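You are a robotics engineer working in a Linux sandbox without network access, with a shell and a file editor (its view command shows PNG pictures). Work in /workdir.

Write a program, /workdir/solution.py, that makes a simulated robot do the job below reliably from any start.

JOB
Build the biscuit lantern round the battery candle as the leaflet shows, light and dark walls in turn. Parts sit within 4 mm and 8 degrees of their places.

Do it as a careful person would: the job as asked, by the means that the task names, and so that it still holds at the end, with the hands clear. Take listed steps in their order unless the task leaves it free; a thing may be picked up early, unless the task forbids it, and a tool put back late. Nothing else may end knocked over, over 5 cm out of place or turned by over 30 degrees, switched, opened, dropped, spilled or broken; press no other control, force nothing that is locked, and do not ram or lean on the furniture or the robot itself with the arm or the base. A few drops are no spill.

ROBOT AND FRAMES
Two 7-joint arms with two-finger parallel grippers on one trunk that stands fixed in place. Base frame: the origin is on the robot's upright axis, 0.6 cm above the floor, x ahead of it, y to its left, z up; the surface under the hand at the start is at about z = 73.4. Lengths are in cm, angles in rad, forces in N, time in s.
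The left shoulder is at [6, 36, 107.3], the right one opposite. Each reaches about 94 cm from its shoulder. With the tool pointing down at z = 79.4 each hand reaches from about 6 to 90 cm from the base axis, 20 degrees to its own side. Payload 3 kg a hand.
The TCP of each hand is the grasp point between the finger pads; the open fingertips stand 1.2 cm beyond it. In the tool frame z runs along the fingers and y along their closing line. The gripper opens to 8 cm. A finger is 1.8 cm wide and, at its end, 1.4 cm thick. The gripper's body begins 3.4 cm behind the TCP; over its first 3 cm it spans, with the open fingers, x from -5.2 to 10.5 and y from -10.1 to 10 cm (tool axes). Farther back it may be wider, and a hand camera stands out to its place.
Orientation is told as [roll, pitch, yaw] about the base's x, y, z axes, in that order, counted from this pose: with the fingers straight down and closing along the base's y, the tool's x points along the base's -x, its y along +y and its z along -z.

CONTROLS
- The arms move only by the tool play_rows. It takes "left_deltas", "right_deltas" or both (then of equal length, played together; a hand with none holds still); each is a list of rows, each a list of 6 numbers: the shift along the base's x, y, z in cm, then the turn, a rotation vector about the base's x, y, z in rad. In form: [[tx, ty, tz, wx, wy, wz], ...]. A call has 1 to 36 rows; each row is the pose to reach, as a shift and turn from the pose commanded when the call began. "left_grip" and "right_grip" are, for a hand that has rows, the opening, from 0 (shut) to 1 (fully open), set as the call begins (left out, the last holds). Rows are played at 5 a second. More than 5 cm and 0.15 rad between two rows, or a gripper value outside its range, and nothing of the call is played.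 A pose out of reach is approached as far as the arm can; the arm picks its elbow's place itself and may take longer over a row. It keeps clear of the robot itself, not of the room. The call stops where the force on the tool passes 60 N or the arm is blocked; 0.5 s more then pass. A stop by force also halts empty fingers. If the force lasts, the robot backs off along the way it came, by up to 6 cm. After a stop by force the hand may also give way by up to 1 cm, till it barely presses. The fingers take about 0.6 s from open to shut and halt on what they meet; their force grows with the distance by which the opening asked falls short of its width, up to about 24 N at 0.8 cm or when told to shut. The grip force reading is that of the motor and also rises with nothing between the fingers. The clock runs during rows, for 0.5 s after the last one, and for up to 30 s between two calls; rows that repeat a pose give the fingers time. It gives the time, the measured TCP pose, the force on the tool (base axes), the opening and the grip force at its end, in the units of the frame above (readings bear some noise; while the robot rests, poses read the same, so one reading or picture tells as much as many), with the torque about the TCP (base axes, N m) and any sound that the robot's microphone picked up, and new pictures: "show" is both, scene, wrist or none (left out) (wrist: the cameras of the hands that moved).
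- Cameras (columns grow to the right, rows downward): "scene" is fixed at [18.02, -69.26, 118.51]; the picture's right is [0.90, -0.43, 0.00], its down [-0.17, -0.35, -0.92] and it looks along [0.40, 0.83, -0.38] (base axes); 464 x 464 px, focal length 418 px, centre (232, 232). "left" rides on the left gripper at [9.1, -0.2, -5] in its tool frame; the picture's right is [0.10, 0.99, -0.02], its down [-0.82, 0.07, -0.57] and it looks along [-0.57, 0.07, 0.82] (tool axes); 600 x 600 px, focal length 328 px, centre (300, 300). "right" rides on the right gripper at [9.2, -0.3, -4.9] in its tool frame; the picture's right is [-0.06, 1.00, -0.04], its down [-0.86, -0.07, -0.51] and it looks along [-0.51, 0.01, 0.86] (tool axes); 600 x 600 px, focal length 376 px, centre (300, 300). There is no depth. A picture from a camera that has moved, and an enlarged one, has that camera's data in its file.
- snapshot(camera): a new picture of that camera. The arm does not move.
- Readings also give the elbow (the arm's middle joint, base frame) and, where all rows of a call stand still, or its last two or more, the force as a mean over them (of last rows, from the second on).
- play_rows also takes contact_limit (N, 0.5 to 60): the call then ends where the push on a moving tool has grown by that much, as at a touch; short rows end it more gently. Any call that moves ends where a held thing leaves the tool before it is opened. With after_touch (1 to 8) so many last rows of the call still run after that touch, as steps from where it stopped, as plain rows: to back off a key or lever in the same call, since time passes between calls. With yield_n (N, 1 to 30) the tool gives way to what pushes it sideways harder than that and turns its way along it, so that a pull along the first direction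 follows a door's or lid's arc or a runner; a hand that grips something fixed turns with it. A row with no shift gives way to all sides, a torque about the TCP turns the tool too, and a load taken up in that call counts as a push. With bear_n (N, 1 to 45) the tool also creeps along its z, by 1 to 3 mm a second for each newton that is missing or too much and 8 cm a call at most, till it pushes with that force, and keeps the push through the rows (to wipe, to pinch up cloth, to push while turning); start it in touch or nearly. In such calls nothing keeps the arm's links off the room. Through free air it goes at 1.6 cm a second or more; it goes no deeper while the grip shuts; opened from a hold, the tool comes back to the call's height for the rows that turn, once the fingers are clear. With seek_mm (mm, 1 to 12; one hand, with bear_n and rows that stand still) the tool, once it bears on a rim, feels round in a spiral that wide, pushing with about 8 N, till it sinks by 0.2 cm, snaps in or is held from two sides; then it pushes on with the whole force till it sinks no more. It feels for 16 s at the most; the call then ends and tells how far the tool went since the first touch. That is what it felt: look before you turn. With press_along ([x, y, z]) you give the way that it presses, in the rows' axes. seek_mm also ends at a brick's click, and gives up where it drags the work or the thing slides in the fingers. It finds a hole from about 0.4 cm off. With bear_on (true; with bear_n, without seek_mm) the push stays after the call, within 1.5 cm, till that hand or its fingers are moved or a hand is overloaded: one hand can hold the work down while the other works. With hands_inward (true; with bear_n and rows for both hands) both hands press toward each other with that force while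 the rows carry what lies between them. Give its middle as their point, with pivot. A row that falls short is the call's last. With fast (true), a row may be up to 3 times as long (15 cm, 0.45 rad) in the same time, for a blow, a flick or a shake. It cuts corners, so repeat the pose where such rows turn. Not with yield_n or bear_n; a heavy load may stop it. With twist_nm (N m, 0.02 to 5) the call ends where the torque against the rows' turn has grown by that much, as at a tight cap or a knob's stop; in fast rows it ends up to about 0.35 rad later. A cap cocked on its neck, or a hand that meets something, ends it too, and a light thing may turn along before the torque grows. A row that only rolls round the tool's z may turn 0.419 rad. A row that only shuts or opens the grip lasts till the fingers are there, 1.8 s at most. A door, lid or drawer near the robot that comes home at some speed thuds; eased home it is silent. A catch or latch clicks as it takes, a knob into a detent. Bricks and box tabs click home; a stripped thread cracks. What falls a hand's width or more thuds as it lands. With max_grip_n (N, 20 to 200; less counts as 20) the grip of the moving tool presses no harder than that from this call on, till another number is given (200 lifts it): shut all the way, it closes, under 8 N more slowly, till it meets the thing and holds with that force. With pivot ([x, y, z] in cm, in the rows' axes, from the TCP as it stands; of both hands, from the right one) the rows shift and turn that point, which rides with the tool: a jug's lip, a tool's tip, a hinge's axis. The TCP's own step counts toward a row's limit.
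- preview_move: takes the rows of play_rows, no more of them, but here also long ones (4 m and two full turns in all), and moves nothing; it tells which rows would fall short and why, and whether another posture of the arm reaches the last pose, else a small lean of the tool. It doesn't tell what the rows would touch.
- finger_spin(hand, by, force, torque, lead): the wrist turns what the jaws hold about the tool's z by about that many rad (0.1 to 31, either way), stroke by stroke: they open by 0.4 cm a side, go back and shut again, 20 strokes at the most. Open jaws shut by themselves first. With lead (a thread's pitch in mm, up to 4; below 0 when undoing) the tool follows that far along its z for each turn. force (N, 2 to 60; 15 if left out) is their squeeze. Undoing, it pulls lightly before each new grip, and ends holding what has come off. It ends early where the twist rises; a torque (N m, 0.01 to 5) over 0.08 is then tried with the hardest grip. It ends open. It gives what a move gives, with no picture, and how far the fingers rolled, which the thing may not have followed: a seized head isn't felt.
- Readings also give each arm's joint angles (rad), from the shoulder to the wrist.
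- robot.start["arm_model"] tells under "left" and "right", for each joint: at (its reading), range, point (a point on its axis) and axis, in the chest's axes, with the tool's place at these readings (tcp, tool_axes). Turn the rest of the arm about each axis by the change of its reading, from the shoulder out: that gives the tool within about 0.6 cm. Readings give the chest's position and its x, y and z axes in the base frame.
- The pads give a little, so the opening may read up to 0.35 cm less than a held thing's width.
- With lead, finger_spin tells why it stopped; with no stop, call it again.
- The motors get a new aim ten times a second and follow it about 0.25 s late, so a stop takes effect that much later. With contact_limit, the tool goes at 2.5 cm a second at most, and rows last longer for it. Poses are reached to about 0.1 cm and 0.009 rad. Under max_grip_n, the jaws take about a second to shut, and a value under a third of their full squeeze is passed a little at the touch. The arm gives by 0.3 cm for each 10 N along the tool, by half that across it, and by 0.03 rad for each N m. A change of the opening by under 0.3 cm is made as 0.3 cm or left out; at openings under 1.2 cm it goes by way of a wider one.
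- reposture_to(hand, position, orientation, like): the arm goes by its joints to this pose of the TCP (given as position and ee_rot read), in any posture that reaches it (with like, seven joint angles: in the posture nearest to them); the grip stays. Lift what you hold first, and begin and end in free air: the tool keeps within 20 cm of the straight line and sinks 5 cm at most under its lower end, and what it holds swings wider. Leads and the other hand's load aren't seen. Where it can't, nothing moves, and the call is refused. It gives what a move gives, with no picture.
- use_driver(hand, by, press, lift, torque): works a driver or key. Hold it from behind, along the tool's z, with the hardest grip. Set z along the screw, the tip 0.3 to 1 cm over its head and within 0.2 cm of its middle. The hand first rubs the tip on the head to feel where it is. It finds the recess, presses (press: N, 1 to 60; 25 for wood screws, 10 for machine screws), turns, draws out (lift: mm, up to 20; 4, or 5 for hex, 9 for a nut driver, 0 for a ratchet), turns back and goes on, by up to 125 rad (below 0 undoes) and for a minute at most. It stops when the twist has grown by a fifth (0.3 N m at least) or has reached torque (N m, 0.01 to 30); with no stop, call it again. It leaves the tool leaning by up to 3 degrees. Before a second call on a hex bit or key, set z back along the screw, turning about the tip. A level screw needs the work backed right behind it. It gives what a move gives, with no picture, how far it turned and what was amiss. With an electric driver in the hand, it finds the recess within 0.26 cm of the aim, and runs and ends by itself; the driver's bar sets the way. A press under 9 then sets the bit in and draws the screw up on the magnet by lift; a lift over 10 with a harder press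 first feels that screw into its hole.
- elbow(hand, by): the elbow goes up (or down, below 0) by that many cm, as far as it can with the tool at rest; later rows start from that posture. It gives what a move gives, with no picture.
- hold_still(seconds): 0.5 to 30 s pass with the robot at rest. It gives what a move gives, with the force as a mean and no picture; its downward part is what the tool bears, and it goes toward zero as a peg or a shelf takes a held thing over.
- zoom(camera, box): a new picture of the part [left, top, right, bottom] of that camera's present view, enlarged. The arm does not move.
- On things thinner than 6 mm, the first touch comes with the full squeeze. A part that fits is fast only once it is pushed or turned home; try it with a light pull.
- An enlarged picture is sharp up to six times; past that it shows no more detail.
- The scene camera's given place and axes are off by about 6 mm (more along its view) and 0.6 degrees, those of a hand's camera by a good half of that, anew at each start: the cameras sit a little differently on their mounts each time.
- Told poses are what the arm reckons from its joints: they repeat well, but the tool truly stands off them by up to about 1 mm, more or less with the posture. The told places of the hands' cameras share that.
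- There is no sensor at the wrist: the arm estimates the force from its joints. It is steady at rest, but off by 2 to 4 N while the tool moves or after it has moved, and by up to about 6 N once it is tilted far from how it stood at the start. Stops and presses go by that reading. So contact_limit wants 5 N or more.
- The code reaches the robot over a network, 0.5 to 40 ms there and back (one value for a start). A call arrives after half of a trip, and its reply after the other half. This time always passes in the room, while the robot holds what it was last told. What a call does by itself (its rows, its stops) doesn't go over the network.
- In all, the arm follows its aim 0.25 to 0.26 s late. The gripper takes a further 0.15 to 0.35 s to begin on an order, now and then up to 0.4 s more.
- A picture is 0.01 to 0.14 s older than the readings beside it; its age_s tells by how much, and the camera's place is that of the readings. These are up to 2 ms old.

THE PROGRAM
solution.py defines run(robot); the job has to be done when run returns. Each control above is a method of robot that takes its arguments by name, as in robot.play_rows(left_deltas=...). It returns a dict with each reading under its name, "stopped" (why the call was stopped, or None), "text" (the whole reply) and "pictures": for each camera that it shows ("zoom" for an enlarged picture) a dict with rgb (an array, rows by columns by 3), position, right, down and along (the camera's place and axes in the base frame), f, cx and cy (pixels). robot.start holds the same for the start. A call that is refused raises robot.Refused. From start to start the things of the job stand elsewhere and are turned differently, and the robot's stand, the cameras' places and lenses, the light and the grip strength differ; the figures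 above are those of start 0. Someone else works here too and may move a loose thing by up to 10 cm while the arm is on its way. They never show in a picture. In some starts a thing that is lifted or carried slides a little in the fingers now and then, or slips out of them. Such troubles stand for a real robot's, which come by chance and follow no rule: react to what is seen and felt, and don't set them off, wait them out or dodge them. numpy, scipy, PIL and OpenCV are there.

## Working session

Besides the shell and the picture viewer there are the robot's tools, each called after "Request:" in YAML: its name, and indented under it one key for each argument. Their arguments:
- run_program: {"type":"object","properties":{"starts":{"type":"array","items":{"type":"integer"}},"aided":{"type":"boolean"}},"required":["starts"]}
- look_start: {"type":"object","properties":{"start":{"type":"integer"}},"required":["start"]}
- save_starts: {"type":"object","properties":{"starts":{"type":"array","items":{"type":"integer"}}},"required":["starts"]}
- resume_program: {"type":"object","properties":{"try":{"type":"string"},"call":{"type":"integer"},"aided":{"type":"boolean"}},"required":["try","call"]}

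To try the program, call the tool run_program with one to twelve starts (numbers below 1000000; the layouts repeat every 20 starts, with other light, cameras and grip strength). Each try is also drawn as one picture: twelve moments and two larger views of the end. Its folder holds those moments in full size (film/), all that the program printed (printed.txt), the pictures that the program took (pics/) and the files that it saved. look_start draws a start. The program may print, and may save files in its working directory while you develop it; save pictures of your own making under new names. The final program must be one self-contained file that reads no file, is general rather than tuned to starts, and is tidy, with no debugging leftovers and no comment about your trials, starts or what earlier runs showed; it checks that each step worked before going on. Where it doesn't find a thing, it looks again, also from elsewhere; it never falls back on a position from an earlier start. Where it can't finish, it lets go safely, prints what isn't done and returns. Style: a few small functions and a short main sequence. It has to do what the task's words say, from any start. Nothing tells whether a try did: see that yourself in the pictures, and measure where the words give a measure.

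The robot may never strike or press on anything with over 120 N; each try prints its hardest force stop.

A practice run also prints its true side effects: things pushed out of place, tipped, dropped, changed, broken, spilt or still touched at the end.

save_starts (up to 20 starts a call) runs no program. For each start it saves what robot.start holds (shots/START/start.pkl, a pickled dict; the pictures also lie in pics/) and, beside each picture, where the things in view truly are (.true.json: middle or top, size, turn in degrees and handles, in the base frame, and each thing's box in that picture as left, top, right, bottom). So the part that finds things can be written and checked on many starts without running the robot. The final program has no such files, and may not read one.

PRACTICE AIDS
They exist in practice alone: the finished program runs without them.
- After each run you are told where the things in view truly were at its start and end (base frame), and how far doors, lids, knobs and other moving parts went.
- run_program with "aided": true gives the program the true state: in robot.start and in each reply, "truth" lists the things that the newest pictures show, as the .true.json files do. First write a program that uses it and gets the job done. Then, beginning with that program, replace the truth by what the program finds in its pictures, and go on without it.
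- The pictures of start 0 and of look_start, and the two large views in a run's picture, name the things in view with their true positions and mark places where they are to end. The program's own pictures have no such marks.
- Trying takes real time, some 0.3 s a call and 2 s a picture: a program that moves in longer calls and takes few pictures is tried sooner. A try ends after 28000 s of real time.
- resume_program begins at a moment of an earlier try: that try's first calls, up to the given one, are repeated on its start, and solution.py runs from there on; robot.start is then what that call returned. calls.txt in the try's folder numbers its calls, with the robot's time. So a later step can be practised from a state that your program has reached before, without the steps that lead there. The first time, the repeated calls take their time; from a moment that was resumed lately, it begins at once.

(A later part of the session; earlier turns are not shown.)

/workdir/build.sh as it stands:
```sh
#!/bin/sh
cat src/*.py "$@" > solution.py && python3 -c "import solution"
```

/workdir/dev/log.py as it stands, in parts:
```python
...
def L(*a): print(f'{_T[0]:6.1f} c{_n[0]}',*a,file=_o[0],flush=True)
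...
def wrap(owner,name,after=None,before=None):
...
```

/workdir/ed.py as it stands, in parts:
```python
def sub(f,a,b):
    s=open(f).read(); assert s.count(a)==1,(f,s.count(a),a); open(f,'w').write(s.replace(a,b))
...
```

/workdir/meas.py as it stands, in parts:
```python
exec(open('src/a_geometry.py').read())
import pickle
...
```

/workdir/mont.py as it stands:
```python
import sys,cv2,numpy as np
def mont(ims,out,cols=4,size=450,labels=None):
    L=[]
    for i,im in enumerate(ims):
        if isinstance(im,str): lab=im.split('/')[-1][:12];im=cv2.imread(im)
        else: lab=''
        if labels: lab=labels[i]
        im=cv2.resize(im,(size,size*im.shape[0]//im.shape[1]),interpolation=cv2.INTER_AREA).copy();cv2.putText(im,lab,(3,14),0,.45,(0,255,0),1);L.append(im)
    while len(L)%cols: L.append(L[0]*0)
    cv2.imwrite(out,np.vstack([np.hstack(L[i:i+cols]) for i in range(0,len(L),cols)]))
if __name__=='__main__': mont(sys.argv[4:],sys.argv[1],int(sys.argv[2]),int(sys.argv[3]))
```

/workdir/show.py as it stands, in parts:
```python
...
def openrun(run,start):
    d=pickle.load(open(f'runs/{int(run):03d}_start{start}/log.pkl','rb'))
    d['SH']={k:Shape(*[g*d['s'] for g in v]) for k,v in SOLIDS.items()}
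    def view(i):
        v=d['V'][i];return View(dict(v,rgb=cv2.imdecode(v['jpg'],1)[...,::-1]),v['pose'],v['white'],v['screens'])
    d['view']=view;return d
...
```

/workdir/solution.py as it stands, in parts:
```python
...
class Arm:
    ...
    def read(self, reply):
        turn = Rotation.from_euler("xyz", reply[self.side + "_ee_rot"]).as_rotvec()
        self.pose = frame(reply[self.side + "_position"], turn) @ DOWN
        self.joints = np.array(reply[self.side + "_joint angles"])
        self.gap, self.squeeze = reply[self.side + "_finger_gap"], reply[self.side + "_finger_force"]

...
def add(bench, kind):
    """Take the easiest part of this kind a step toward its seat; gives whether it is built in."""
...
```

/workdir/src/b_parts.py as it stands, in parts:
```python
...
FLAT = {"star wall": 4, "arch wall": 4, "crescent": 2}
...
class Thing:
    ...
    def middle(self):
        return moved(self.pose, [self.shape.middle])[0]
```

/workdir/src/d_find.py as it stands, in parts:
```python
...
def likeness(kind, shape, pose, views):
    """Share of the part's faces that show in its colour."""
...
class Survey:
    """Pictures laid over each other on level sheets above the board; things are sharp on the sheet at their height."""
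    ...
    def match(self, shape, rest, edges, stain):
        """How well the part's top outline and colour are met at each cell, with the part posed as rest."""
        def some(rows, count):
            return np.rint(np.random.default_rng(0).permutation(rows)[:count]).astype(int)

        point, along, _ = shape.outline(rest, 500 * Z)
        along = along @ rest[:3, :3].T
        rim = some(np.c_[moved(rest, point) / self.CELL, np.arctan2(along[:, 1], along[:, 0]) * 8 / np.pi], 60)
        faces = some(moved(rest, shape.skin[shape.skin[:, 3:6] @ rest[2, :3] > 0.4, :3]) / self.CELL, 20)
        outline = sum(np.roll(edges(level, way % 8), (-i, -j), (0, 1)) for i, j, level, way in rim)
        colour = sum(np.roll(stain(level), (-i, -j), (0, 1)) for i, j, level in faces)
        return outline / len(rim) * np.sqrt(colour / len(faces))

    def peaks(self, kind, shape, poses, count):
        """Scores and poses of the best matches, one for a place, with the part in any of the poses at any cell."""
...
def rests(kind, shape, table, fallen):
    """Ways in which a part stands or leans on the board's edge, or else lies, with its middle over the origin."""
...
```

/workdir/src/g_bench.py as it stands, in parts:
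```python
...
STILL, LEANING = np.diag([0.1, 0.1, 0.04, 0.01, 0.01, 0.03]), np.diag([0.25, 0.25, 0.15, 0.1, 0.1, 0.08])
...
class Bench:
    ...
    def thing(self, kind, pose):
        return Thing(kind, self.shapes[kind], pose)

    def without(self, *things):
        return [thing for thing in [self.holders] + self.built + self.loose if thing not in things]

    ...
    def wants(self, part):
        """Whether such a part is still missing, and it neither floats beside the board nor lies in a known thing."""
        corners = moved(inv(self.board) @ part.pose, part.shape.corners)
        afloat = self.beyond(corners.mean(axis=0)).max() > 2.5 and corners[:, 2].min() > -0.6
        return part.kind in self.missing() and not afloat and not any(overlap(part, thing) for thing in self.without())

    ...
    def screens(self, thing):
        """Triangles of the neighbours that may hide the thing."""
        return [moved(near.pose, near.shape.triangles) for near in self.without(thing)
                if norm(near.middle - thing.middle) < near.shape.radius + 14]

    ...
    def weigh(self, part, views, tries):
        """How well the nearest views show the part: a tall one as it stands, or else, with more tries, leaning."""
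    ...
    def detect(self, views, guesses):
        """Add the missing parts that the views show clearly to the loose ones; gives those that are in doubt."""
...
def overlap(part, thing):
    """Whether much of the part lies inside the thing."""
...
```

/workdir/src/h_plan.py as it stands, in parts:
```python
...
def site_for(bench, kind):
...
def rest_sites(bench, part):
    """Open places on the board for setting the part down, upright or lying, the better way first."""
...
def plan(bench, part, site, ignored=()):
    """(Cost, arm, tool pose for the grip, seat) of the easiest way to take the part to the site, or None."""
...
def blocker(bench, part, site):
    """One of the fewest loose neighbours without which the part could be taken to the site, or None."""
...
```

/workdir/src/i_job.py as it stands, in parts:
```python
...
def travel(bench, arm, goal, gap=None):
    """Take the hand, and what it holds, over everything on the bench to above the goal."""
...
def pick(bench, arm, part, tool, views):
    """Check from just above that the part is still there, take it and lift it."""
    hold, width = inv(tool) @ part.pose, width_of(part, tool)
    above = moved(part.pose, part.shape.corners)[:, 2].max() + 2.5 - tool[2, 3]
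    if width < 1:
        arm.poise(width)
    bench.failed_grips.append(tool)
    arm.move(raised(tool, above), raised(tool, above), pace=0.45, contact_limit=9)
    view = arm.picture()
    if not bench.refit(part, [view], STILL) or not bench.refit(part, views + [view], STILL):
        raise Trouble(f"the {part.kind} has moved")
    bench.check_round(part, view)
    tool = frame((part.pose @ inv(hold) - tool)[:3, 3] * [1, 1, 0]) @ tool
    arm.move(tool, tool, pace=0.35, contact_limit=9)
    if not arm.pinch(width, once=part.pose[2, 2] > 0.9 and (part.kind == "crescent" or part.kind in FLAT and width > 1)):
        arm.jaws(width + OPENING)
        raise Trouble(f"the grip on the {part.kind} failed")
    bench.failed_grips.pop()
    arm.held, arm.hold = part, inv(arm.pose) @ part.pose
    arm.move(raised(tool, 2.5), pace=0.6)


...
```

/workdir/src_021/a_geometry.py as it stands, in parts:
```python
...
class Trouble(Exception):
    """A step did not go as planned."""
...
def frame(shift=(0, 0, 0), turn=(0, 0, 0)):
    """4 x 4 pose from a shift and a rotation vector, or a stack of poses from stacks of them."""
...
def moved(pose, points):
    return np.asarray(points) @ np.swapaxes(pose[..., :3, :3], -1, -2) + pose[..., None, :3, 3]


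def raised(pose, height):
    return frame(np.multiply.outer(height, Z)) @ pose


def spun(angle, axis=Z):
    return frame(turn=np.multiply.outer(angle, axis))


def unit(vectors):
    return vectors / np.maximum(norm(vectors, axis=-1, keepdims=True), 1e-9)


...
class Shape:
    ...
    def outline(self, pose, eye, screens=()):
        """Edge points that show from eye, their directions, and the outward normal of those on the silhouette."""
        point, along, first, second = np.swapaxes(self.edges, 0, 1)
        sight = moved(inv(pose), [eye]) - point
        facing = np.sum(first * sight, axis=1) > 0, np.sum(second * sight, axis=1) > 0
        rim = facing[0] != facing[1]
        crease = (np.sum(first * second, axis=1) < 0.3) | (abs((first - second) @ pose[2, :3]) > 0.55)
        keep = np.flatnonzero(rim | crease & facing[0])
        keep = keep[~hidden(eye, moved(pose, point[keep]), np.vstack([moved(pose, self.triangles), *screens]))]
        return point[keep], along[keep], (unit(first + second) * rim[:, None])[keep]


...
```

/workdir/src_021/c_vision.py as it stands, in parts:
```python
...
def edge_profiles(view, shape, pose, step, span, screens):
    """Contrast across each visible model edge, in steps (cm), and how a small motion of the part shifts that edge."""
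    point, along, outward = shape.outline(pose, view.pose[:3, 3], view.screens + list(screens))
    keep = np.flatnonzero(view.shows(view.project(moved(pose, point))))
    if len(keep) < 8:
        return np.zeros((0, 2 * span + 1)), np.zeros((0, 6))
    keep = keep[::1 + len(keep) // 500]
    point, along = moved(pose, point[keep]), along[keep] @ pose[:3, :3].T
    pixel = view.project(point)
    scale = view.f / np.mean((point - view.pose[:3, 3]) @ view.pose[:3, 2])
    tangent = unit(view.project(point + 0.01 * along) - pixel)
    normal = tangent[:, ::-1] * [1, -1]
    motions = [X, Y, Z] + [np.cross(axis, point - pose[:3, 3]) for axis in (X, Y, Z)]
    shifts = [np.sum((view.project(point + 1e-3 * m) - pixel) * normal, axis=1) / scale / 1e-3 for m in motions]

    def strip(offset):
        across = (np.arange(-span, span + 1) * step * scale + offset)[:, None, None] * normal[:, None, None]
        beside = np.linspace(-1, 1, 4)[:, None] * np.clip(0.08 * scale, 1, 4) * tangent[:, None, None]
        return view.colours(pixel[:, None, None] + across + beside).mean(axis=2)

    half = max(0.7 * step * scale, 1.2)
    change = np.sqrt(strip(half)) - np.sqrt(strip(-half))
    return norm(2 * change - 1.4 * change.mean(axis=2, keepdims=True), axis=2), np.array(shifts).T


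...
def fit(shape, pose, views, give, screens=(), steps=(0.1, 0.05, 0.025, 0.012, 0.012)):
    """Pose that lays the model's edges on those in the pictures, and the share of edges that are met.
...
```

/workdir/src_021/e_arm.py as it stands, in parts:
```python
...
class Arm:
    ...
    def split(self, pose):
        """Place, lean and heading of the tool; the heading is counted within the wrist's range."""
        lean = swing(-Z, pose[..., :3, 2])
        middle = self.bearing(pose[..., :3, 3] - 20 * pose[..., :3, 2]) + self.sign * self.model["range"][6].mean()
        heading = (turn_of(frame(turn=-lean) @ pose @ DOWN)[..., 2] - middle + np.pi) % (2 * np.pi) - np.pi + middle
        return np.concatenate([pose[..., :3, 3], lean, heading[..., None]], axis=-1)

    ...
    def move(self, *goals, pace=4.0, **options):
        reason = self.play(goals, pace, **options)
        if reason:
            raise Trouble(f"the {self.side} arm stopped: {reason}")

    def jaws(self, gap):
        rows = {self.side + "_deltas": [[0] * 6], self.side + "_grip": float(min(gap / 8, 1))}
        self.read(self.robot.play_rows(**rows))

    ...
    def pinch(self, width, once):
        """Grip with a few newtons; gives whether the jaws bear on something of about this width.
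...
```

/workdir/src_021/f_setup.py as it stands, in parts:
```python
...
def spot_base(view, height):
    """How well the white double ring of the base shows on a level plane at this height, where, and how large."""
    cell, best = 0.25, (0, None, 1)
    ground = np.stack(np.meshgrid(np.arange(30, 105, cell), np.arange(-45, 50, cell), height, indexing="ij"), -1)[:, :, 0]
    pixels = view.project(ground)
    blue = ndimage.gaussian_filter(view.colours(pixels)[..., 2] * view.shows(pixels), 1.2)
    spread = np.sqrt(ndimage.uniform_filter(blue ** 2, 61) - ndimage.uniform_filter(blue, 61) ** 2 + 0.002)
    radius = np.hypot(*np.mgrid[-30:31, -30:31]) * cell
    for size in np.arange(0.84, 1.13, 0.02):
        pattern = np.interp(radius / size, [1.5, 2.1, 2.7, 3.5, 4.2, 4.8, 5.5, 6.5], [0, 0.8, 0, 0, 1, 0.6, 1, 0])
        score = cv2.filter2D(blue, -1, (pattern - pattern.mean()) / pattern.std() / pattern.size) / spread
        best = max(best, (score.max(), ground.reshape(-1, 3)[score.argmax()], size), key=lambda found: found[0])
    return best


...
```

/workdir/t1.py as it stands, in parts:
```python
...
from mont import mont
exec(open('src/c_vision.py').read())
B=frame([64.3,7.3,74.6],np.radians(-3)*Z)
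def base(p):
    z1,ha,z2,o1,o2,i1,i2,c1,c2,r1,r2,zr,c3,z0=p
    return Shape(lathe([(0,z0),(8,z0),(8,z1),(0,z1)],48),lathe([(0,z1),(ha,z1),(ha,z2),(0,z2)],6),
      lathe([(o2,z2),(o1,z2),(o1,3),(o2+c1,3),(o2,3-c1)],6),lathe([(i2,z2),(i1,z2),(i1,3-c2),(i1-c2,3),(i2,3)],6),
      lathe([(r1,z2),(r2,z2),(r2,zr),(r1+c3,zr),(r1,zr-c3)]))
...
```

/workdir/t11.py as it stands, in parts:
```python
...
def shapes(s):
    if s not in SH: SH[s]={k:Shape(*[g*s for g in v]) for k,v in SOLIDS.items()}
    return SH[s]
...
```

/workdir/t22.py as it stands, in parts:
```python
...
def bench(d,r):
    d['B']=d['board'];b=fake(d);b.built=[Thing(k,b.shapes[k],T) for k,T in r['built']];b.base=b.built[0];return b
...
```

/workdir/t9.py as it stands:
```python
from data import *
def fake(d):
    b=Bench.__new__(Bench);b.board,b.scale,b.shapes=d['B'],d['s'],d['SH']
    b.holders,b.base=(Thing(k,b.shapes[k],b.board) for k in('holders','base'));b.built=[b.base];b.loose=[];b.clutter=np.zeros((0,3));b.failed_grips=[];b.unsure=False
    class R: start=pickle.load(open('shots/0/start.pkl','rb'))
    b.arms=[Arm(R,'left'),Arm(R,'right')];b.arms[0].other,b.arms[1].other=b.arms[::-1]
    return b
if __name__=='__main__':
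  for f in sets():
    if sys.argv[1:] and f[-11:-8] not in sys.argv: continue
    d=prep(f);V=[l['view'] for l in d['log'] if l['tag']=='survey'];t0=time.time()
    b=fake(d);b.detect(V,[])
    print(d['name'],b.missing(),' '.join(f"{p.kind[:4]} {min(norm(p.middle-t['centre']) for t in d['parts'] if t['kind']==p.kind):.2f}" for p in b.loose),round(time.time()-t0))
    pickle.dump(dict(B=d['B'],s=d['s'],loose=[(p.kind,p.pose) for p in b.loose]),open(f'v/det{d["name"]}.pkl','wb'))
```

View /workdir/v/a.jpg

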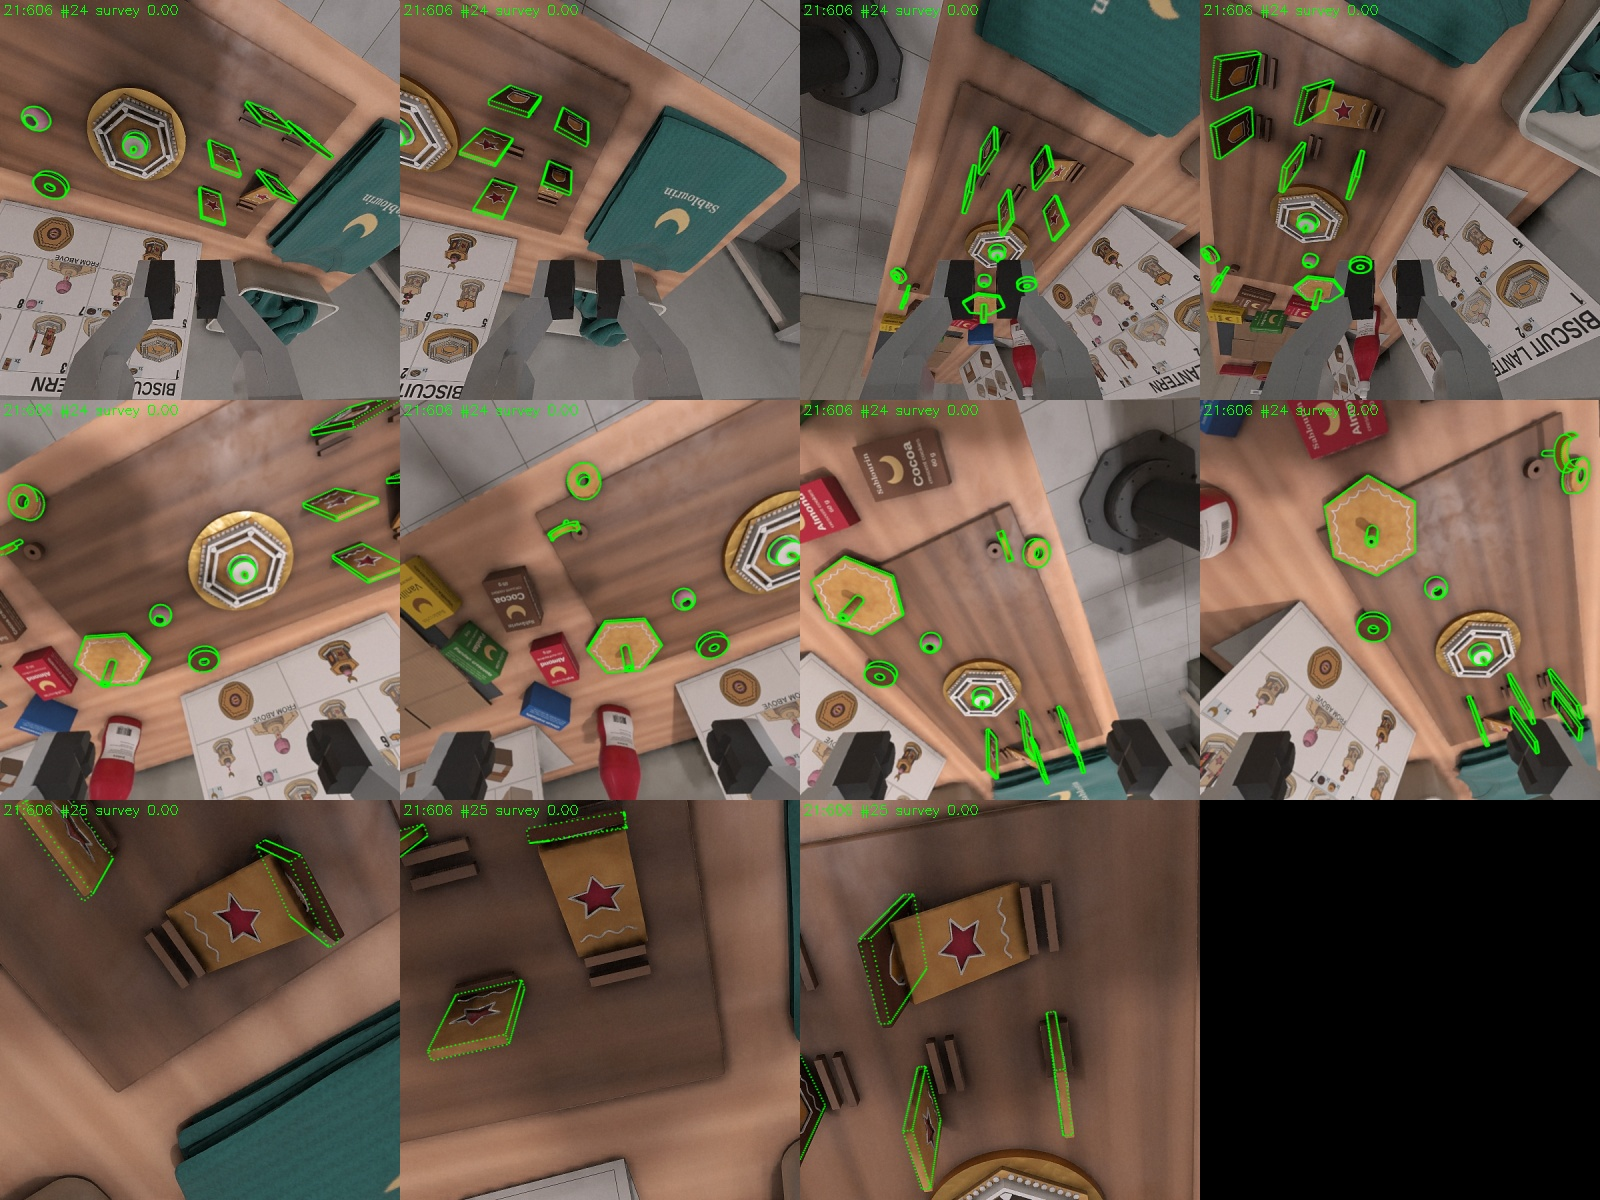

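```bash
cd /workdir && cat > t53.py <<'E'
from show import *
from t9 import fake
d=openrun(*sys.argv.pop(1).split(":"))
def setup(n):
    r=d['R'][n];b=fake(dict(B=d['board'],s=d['s'],SH=d['SH']))
    b.built=[b.thing(k,T) for k,T in r['built']];b.base=b.built[0]
    b.loose=[b.thing(k,T) for k,T in r['known']]
    return b,[d['view'](i) for i in r['views']],[b.thing(k,T) for k,T in r['guesses']]
for n in map(int,sys.argv[1:]):
    b,V,G=setup(n);S=Survey(V,b.board);kind='star wall'
    t0=time.time()
    for score,pose in S.peaks(kind,b.shapes[kind],rests(kind,b.shapes[kind],-1.2*b.scale,True),6):
        p=b.thing(kind,pose);m0=p.middle;m=b.weigh(p,V,1)
        print(n,round(score,2),m0.round(1),pose[:3,2].round(2),'->',round(m,2),p.middle.round(1),p.pose[:3,2].round(2),b.wants(p),[t.kind for t in b.without() if overlap(p,t)])
    print(time.time()-t0)
E
OMP_NUM_THREADS=1 python3 t53.py 21:606 24 25 26
```

```text
24 0.37 [65.5 10.5 79.1] [0. 0. 1.] -> 0.39 [65.5 10.5 79.1] [-0. -0.  1.] True []
24 0.3 [62.7 -3.6 77.1] [-0.03  1.    0.  ] -> 0.3 [63.8 -3.7 76.2] [ 0.05  0.98 -0.18] False ['base']
24 0.26 [69.8 20.8 78.5] [-0.84 -0.02  0.54] -> 0.46 [69.8 20.9 78.6] [-0.82 -0.01  0.57] True []
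24 0.26 [74.9 12.5 79.1] [0. 0. 1.] -> 0.43 [74.3 12.7 79.1] [-0.  0.  1.] True []
24 0.26 [ 77.5 -34.8  79.1] [0. 0. 1.] -> 0 [ 77.5 -34.8  79.1] [0. 0. 1.] True []
24 0.26 [ 77.3 -25.6  77.1] [0.98 0.2  0.  ] -> 0 [ 77.3 -25.6  77.1] [0.98 0.2  0.  ] True []
5.740451812744141
25 0.57 [65.   9.  79.1] [0. 0. 1.] -> 0.61 [65.2  8.9 79.1] [0. 0. 1.] False ['star wall']
25 0.5 [73.4  6.3 79.1] [0. 0. 1.] -> 0 [73.4  6.3 79.1] [0. 0. 1.] True []
25 0.49 [72.6  6.7 79.1] [0. 0. 1.] -> 0 [72.6  6.7 79.1] [0. 0. 1.] True []
25 0.49 [70.  20.8 78.5] [-0.84 -0.02  0.54] -> 0.52 [69.6 20.7 78.7] [-0.82 -0.02  0.58] False ['holders']
25 0.46 [74.5 12.5 79.1] [0. 0. 1.] -> 0.63 [74.4 12.5 79.1] [-0. -0.  1.] False ['star wall']
25 0.45 [71.   8.6 79.1] [0. 0. 1.] -> 0 [71.   8.6 79.1] [0. 0. 1.] True []
3.1671600341796875
26 0.34 [75.1 -2.5 77.1] [-0.03  1.    0.  ] -> 0.3 [74.9 -2.3 76.6] [ 0.02  1.   -0.09] False ['base']
26 0.33 [70.5 -2.8 77.4] [0.96 0.03 0.27] -> 0.35 [70.4 -2.8 77.4] [0.96 0.03 0.26] False ['base']
26 0.32 [68.9 -2.9 77.8] [-1.   -0.03  0.  ] -> 0 [68.9 -2.9 77.8] [-1.   -0.03  0.  ] False ['base']
26 0.29 [69.6  1.4 79.1] [0. 0. 1.] -> 0.24 [69.   1.3 79.1] [-0. -0.  1.] False ['base']
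26 0.27 [69.6 -6.8 79.1] [0. 0. 1.] -> 0.28 [70.5 -7.  79.1] [ 0. -0.  1.] False ['base']
26 0.27 [72.3 -4.4 79.1] [0. 0. 1.] -> 0 [72.3 -4.4 79.1] [0. 0. 1.] False ['base']
3.2303690910339355
```

```bash
cd /workdir && cat >> t53.py <<'E'
b,V,G=setup(24);D=b.detect(V,G);D=[p for p in D if b.wants(p)]
print([(p.middle.round(1),p.pose[2,2].round(2)) for p in D[:6]])
g=[p for p in D if .4<p.pose[2,2]<.7][0]
b,V,G=setup(25);p=b.thing(g.kind,g.pose);print(b.weigh(p,V,6),p.middle,p.pose[:3,2],b.wants(p), fit(p.shape,p.pose,V,STILL,b.screens(p))[1],likeness(p.kind,p.shape,p.pose,V))
print(moved(inv(b.board)@p.pose,p.shape.corners).round(2), b.scale)
b.loose.append(p)
site=site_for(b,p.kind)
r=plan(b,p,site);print(r and (r[0],r[1].side,r[1].split(r[2])))
print([ (r:=plan(b,p,s)) and (r[0],r[1].side,r[1].split(r[2])) for s in rest_sites(b,p)])
print((k:=blocker(b,p,site)) and (k.kind,k.middle))
E
OMP_NUM_THREADS=1 python3 t53.py 21:606
```

```text
[(array([69.7, 20.8, 78.6]), np.float64(0.58)), (array([71.8, 20.5, 88.1]), np.float64(1.0)), (array([64.9, -3. , 81.9]), np.float64(1.0)), (array([71.9, -6.7, 81.9]), np.float64(1.0)), (array([71.7,  1.2, 81.9]), np.float64(1.0)), (array([ 80.3, -32.8,  80.2]), np.float64(1.0))]
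0.6322849637235791 [69.55 20.8  78.48] [-0.81 -0.02  0.58] True 0.78787774 0.4791152864736333
[[ 3.96 25.81 -0.18]
 [-2.79 25.8   4.67]
 [ 4.29 25.79  0.28]
 [-2.46 25.79  5.14]
 [ 4.09 23.63 -0.01]
 [-2.66 23.62  4.85]
 [ 3.89 21.46 -0.29]
 [-2.87 21.46  4.57]
 [ 4.22 21.45  0.17]
 [-2.54 21.44  5.03]] 0.9486809982944464
None
[None, (np.float64(3.7903194016066775), 'left', array([68.31, 20.77, 79.37,  0.02,  0.27, -0.  ,  0.01]))]
('arch wall', array([66.05, 20.83, 79.99]))
```

```bash
cd /workdir && ./build.sh && awk 'length>120{print FILENAME": "FNR": "length}' src/*.py && python3 - <<'E'
import ast,re,collections
s=open('solution.py').read();t=ast.parse(s)
names=collections.Counter(re.findall(r'[A-Za-z_]\w*',s))
defs=set()
for n in ast.walk(t):
    if isinstance(n,(ast.FunctionDef,ast.ClassDef)): defs.add(n.name)
    if isinstance(n,ast.Name) and isinstance(n.ctx,ast.Store): defs.add(n.id)
    if isinstance(n,ast.Attribute) and isinstance(n.ctx,ast.Store): defs.add(n.attr)
    if isinstance(n,ast.alias): defs.add(n.asname or n.name)
    if isinstance(n,ast.arg): defs.add(n.arg)
print([d for d in defs if names[d]<2])
for f in ast.walk(t):
    if isinstance(f,ast.FunctionDef):
        st={n.id for n in ast.walk(f) if isinstance(n,ast.Name) and isinstance(n.ctx,ast.Store)}|{a.arg for a in f.args.args}
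        ld={n.id for n in ast.walk(f) if isinstance(n,ast.Name) and isinstance(n.ctx,ast.Load)}
        u=st-ld-{'_','self'}
        if u: print(f.name,u)
        if f.end_lineno-f.lineno>22: print('long',f.name,f.end_lineno-f.lineno)
E
cat t50.py t35.py
```

```text
src/f_setup.py: 8: 122
src/i_job.py: 87: 121
['run']
edge_profiles {'outward'}
long fit 25
long place 24
from show import *
from t9 import fake
F=sorted(glob.glob('runs/01[89]_*/log.pkl')+glob.glob('runs/02*/log.pkl'))[int(sys.argv[1])::2]
for f in F:
    d=openrun(f[5:8],f.split('start')[1][:3]);S=[r for r in d['R'] if r['kind']=='survey'];r=S[0]
    b=fake(dict(B=d['board'],s=d['s'],SH=d['SH']));w=b.weigh;M={}
    def weigh(p,*a,**k): M[p]=w(p,*a,**k);return M[p]
    b.weigh=weigh
    t0=time.time();b.detect([d['view'](i) for i in r['views']],[])
    full=next(r for r in S if len(r['others'])==14);T=[b.thing(k,T) for k,T in full['others'][2:]]
    err=lambda p:min(norm(p.middle-t.middle) for t in T if t.kind==p.kind)
    lo=min(b.loose,key=M.get);hi=max((p for p in M if err(p)>2.5),key=M.get)
    print(f[5:17],b.missing(),f'err {max(map(err,b.loose)):.2f} low {lo.kind} {M[lo]:.2f} false {hi.kind} {M[hi]:.2f} {time.time()-t0:.0f}s',flush=True)
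from t11 import *
import t11
t11.ALL=True
files=sorted(glob.glob('v/det1??.pkl'))
for seed in range(int(sys.argv[2]),int(sys.argv[3])):
    g=np.random.default_rng(seed);f=files[seed%len(files)]
    d=pickle.load(open(f,'rb'));d['SH']=shapes(d['s']);b=fake(d);b.loose=[b.thing(k,T) for k,T in d['loose']]
    k={'wall':g.integers(1,7),'crescent':11,'dome':10,'candle':0,'roof':7}[sys.argv[1]]
    if b.missing(): continue
    for kind in STEPS[:k]:
        p=min((p for p in b.loose if p.kind==kind),key=lambda p:g.random());s=site_for(b,kind);p.pose=s.bearer.pose@s.seats[0];b.loose.remove(p);b.built.append(p)
    p=next(p for p in b.loose if p.kind==STEPS[k]);b.loose.remove(p);T0=p.pose
    for i in range(500):
        T=frame([*g.normal(0,1+i/40,2),0])@T0@spun(g.normal(0,.4) if p.kind in FLAT else g.uniform(0,7))@spun(g.choice([-1,1])*(np.pi/2 if k!=7 else .2),X)
        p.pose=raised(T,b.board[2,3]-moved(T,p.shape.corners)[:,2].min())
        if clear(b,p,.1) and b.beyond(moved(inv(b.board),[p.middle])[0]).max()<0: break
    b.loose.append(p);w=moved(inv(b.board),[p.middle])[0,:2].round(),round(np.degrees(np.arctan2(-p.pose[1,2],-p.pose[0,2])))
    dry(b,[x for x in STEPS[k:] if x==STEPS[k]],False);print(seed,f[5:8],k,*w,*out,flush=True)
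```

```bash
cd /workdir && python3 - <<'E'
from ed import *
sub('src/a_geometry.py','''"""Edge points that show from eye, their directions, and the outward normal of those on the silhouette."""''','''"""Edge points that show from eye, and the edges' directions there."""''')
sub('src/a_geometry.py','return point[keep], along[keep], (unit(first + second) * rim[:, None])[keep]','return point[keep], along[keep]')
sub('src/c_vision.py','point, along, outward = shape','point, along = shape')
sub('src/d_find.py','point, along, _ = shape','point, along = shape')
sub('src/f_setup.py','''    ground = np.stack(np.meshgrid(np.arange(30, 105, cell), np.arange(-45, 50, cell), height, indexing="ij"), -1)[:, :, 0]
''','''    ground = np.mgrid[30:105:cell, -45:50:cell, 0:1].T[0] + height * Z
''')
sub('src/i_job.py','''    if not arm.pinch(width, once=part.pose[2, 2] > 0.9 and (part.kind == "crescent" or part.kind in FLAT and width > 1)):
''','''    unsteady = part.pose[2, 2] > 0.9 and (part.kind == "crescent" or part.kind in FLAT and width > 1)
    if not arm.pinch(width, once=unsteady):
''')
E
grep -n "outline(" *.py dev/*.py | grep -v "^solution" | cut -c1-200; cat show.py | head -40
```

```text
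data.py:19:        P,_,_=sh.outline(T,v.pose[:3,3])
meas.py:31:            P,D,_=sh.outline(T,v.pose[:3,3]);M.append((v,P)+match(v,moved(T,P),D@T[:3,:3].T,sig))
meas.py:38:    im=cv2.resize(v.rgb[...,::-1],None,fx=z,fy=z,interpolation=cv2.INTER_CUBIC);P,_,_=sh.outline(T,v.pose[:3,3])
meas.py:55:            P,D,_=sh.outline(T,v.pose[:3,3]);idx=tr.query(P)[1]
show.py:9:    P=moved(T,sh.outline(T,v.pose[:3,3],v.screens+screens)[0]);u=v.project(moved(T,sh.corners))
t48.py:24:        p=b.thing(r['kind'],r['after']);v=d['view'](r['views'][0]);p.shape.outline(p.pose,v.pose[:3,3],v.screens+[moved(T,d['SH'][k].triangles) for k,T in r['others']])
from data import *
def openrun(run,start):
    d=pickle.load(open(f'runs/{int(run):03d}_start{start}/log.pkl','rb'))
    d['SH']={k:Shape(*[g*d['s'] for g in v]) for k,v in SOLIDS.items()}
    def view(i):
        v=d['V'][i];return View(dict(v,rgb=cv2.imdecode(v['jpg'],1)[...,::-1]),v['pose'],v['white'],v['screens'])
    d['view']=view;return d
def overlay(v,sh,T,screens,size=480):
    P=moved(T,sh.outline(T,v.pose[:3,3],v.screens+screens)[0]);u=v.project(moved(T,sh.corners))
    c=np.clip((u.min(0)+u.max(0))/2,0,600);h=min(np.ptp(u,axis=0).max()*.7+15,300);k=size/2/h
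    im=cv2.warpAffine((v.rgb[...,::-1]/255)**.75*255,np.array([[k,0,size/2-k*c[0]],[0,k,size/2-k*c[1]]]),(size,size)).astype(np.uint8)
    for p in (v.project(P)-c)*k+size/2:
        if abs(p).max()<3000: cv2.circle(im,tuple((p*16).astype(int).tolist()),8,(0,255,0),-1,cv2.LINE_AA,4)
    return im
if __name__=='__main__':
    ims=[];lab=[]
    for a in sys.argv[1:]:
        if ':' in a: d=openrun(*a.split(':'));nm=a;continue
        r=d['R'][int(a)]
        for i in r['views']:
            v=d['view'](i)
            if r['kind']=='survey': ims.append(draw(v,[(d['SH'][k],T) for k,T in r['others'][2:]]))
            else: ims.append(overlay(v,d['SH'][r['kind']],r['after'],[moved(T,d['SH'][k].triangles) for k,T in r['others']]))
            lab.append(f"{nm} #{a} {r['kind']} {r.get('q',0):.2f}")
    mont(ims,'v/a.jpg',min(4,len(ims)),400,lab)
```

```bash
cd /workdir && sed -i 's/P,_,_=sh.outline/P,_=sh.outline/' data.py && ./build.sh && export OMP_NUM_THREADS=1 && (timeout 560 python3 t50.py 0 > v/r0.txt 2>&1 & timeout 560 python3 t50.py 1 > v/r1.txt 2>&1; wait); cat v/r0.txt v/r1.txt
```

```text
018_start305 [] err 0.04 low crescent 0.50 false star wall 0.28 11s
018_start310 [] err 0.05 low arch wall 0.43 false candle 0.00 10s
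018_start312 [] err 0.02 low arch wall 0.53 false candle 0.00 11s
018_start315 [] err 0.06 low crescent 0.45 false candle 0.00 11s
019_start314 [] err 0.06 low arch wall 0.42 false candle 0.00 10s
019_start316 [] err 0.02 low arch wall 0.51 false candle 0.30 10s
019_start318 [] err 0.08 low crescent 0.41 false candle 0.00 10s
019_start405 [] err 0.03 low arch wall 0.44 false candle 0.00 11s
019_start412 [] err 0.01 low arch wall 0.50 false candle 0.00 10s
020_start500 [] err 0.06 low crescent 0.41 false candle 0.00 11s
020_start502 [] err 0.01 low crescent 0.59 false candle 0.00 11s
020_start505 [] err 0.02 low crescent 0.51 false candle 0.00 11s
020_start507 [] err 0.07 low arch wall 0.51 false arch wall 0.25 10s
020_start515 [] err 0.01 low star wall 0.55 false arch wall 0.25 11s
021_start503 [] err 0.04 low arch wall 0.45 false crescent 0.34 11s
021_start600 [] err 0.03 low arch wall 0.48 false candle 0.00 11s
021_start606 [] err 0.04 low arch wall 0.49 false arch wall 0.33 11s
021_start608 [] err 0.03 low arch wall 0.54 false crescent 0.31 10s
021_start618 [] err 0.02 low arch wall 0.55 false candle 0.30 11s
018_start309 [] err 0.06 low arch wall 0.44 false candle 0.00 10s
018_start311 ['arch wall', 'dome'] err 0.03 low arch wall 0.42 false candle 0.00 14s
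018_start313 ['arch wall'] err 0.02 low star wall 0.44 false crescent 0.25 13s
018_start317 [] err 0.04 low star wall 0.58 false crescent 0.27 10s
019_start315 [] err 0.04 low dome 0.48 false candle 0.00 11s
019_start317 [] err 0.02 low arch wall 0.59 false candle 0.28 10s
019_start319 [] err 0.03 low arch wall 0.42 false candle 0.00 11s
019_start410 ['arch wall'] err 0.01 low arch wall 0.48 false candle 0.00 13s
019_start413 [] err 0.01 low arch wall 0.49 false candle 0.00 11s
020_start501 [] err 0.02 low arch wall 0.48 false star wall 0.25 11s
020_start504 [] err 0.02 low arch wall 0.54 false crescent 0.27 10s
020_start506 [] err 0.04 low crescent 0.46 false arch wall 0.36 11s
020_start508 [] err 0.02 low arch wall 0.55 false candle 0.35 11s
020_start518 [] err 0.02 low star wall 0.56 false candle 0.28 11s
021_start516 [] err 0.03 low arch wall 0.45 false candle 0.00 11s
021_start602 [] err 0.06 low arch wall 0.54 false candle 0.00 11s
021_start607 [] err 0.02 low arch wall 0.51 false candle 0.00 10s
021_start615 [] err 0.07 low star wall 0.45 false candle 0.00 11s
```

```bash
cd /workdir && for f in runs/01[89]_*/log.txt runs/02*/log.txt; do s=$(echo $f | sed 's/.*start\([0-9]*\).*/\1/'); echo "$((s%20)) $(grep -m1 ' base \[' $f | sed 's/.*base \[\([^ ]*\) \([^ ]*\) .*/\1 \2/')"; done | sort -n | awk '!s[$1]++'
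```

```text
0 64.22 7.29
1 69.06 19.39
2 63.05 -1.23
3 58.38 16.18
4 65.28 0.23
5 66.32 0.22
6 69.44 -2.90
7 58.78 14.37
8 74.14 16.04
9 65.01 2.43
10 73.55 2.01
11 69.49 -1.74
12 63.55 11.18
13 71.74 4.83
14 69.33 14.85
15 69.06 -3.17
16 72.19 11.73
17 76.10 -5.49
18 69.79 3.76
19 66.16 8.91
```

```bash
cd /workdir && cat > dev/inject.py <<'E'
_DROPS={(69.79,3.76):(6,'drop'),(69.44,-2.9):(2,'drop'),(69.06,19.39):(8,'mid'),(58.38,16.18):(9,'mid'),(65.28,.23):(4,'mid'),(65.01,2.43):(7,'mid'),(69.33,14.85):(3,'mid'),(72.19,11.73):(5,'mid'),(76.1,-5.49):(12,'mid'),(66.16,8.91):(11,'mid')}
def _drop(r,b,bench,arm,part,tool,views):
    for xy,(n,how) in list(_DROPS.items()):
        if norm(bench.board[:2,3]-xy)<.5 and len(bench.built)==n:
            del _DROPS[xy];L('INJECT DROP',part.kind,how)
            if how=='mid':
                g=frame(.25*(bench.base.middle-part.middle)*[1,1,0])@tool
                travel(bench,arm,g);arm.jaws(arm.gap+.9);arm.jaws(arm.gap-.6)
            else: arm.move(raised(tool,3.5)@spun(-.15,X),pace=1);arm.jaws(arm.gap+.9);arm.move(raised(tool,8),pace=1);arm.jaws(arm.gap-.6)
            raise Trouble('injected')
wrap(G,'pick',_drop)
E
./build.sh dev/log.py dev/inject.py && rm -rf src_022 && cp -r src src_022
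```

```text
(no output)
```

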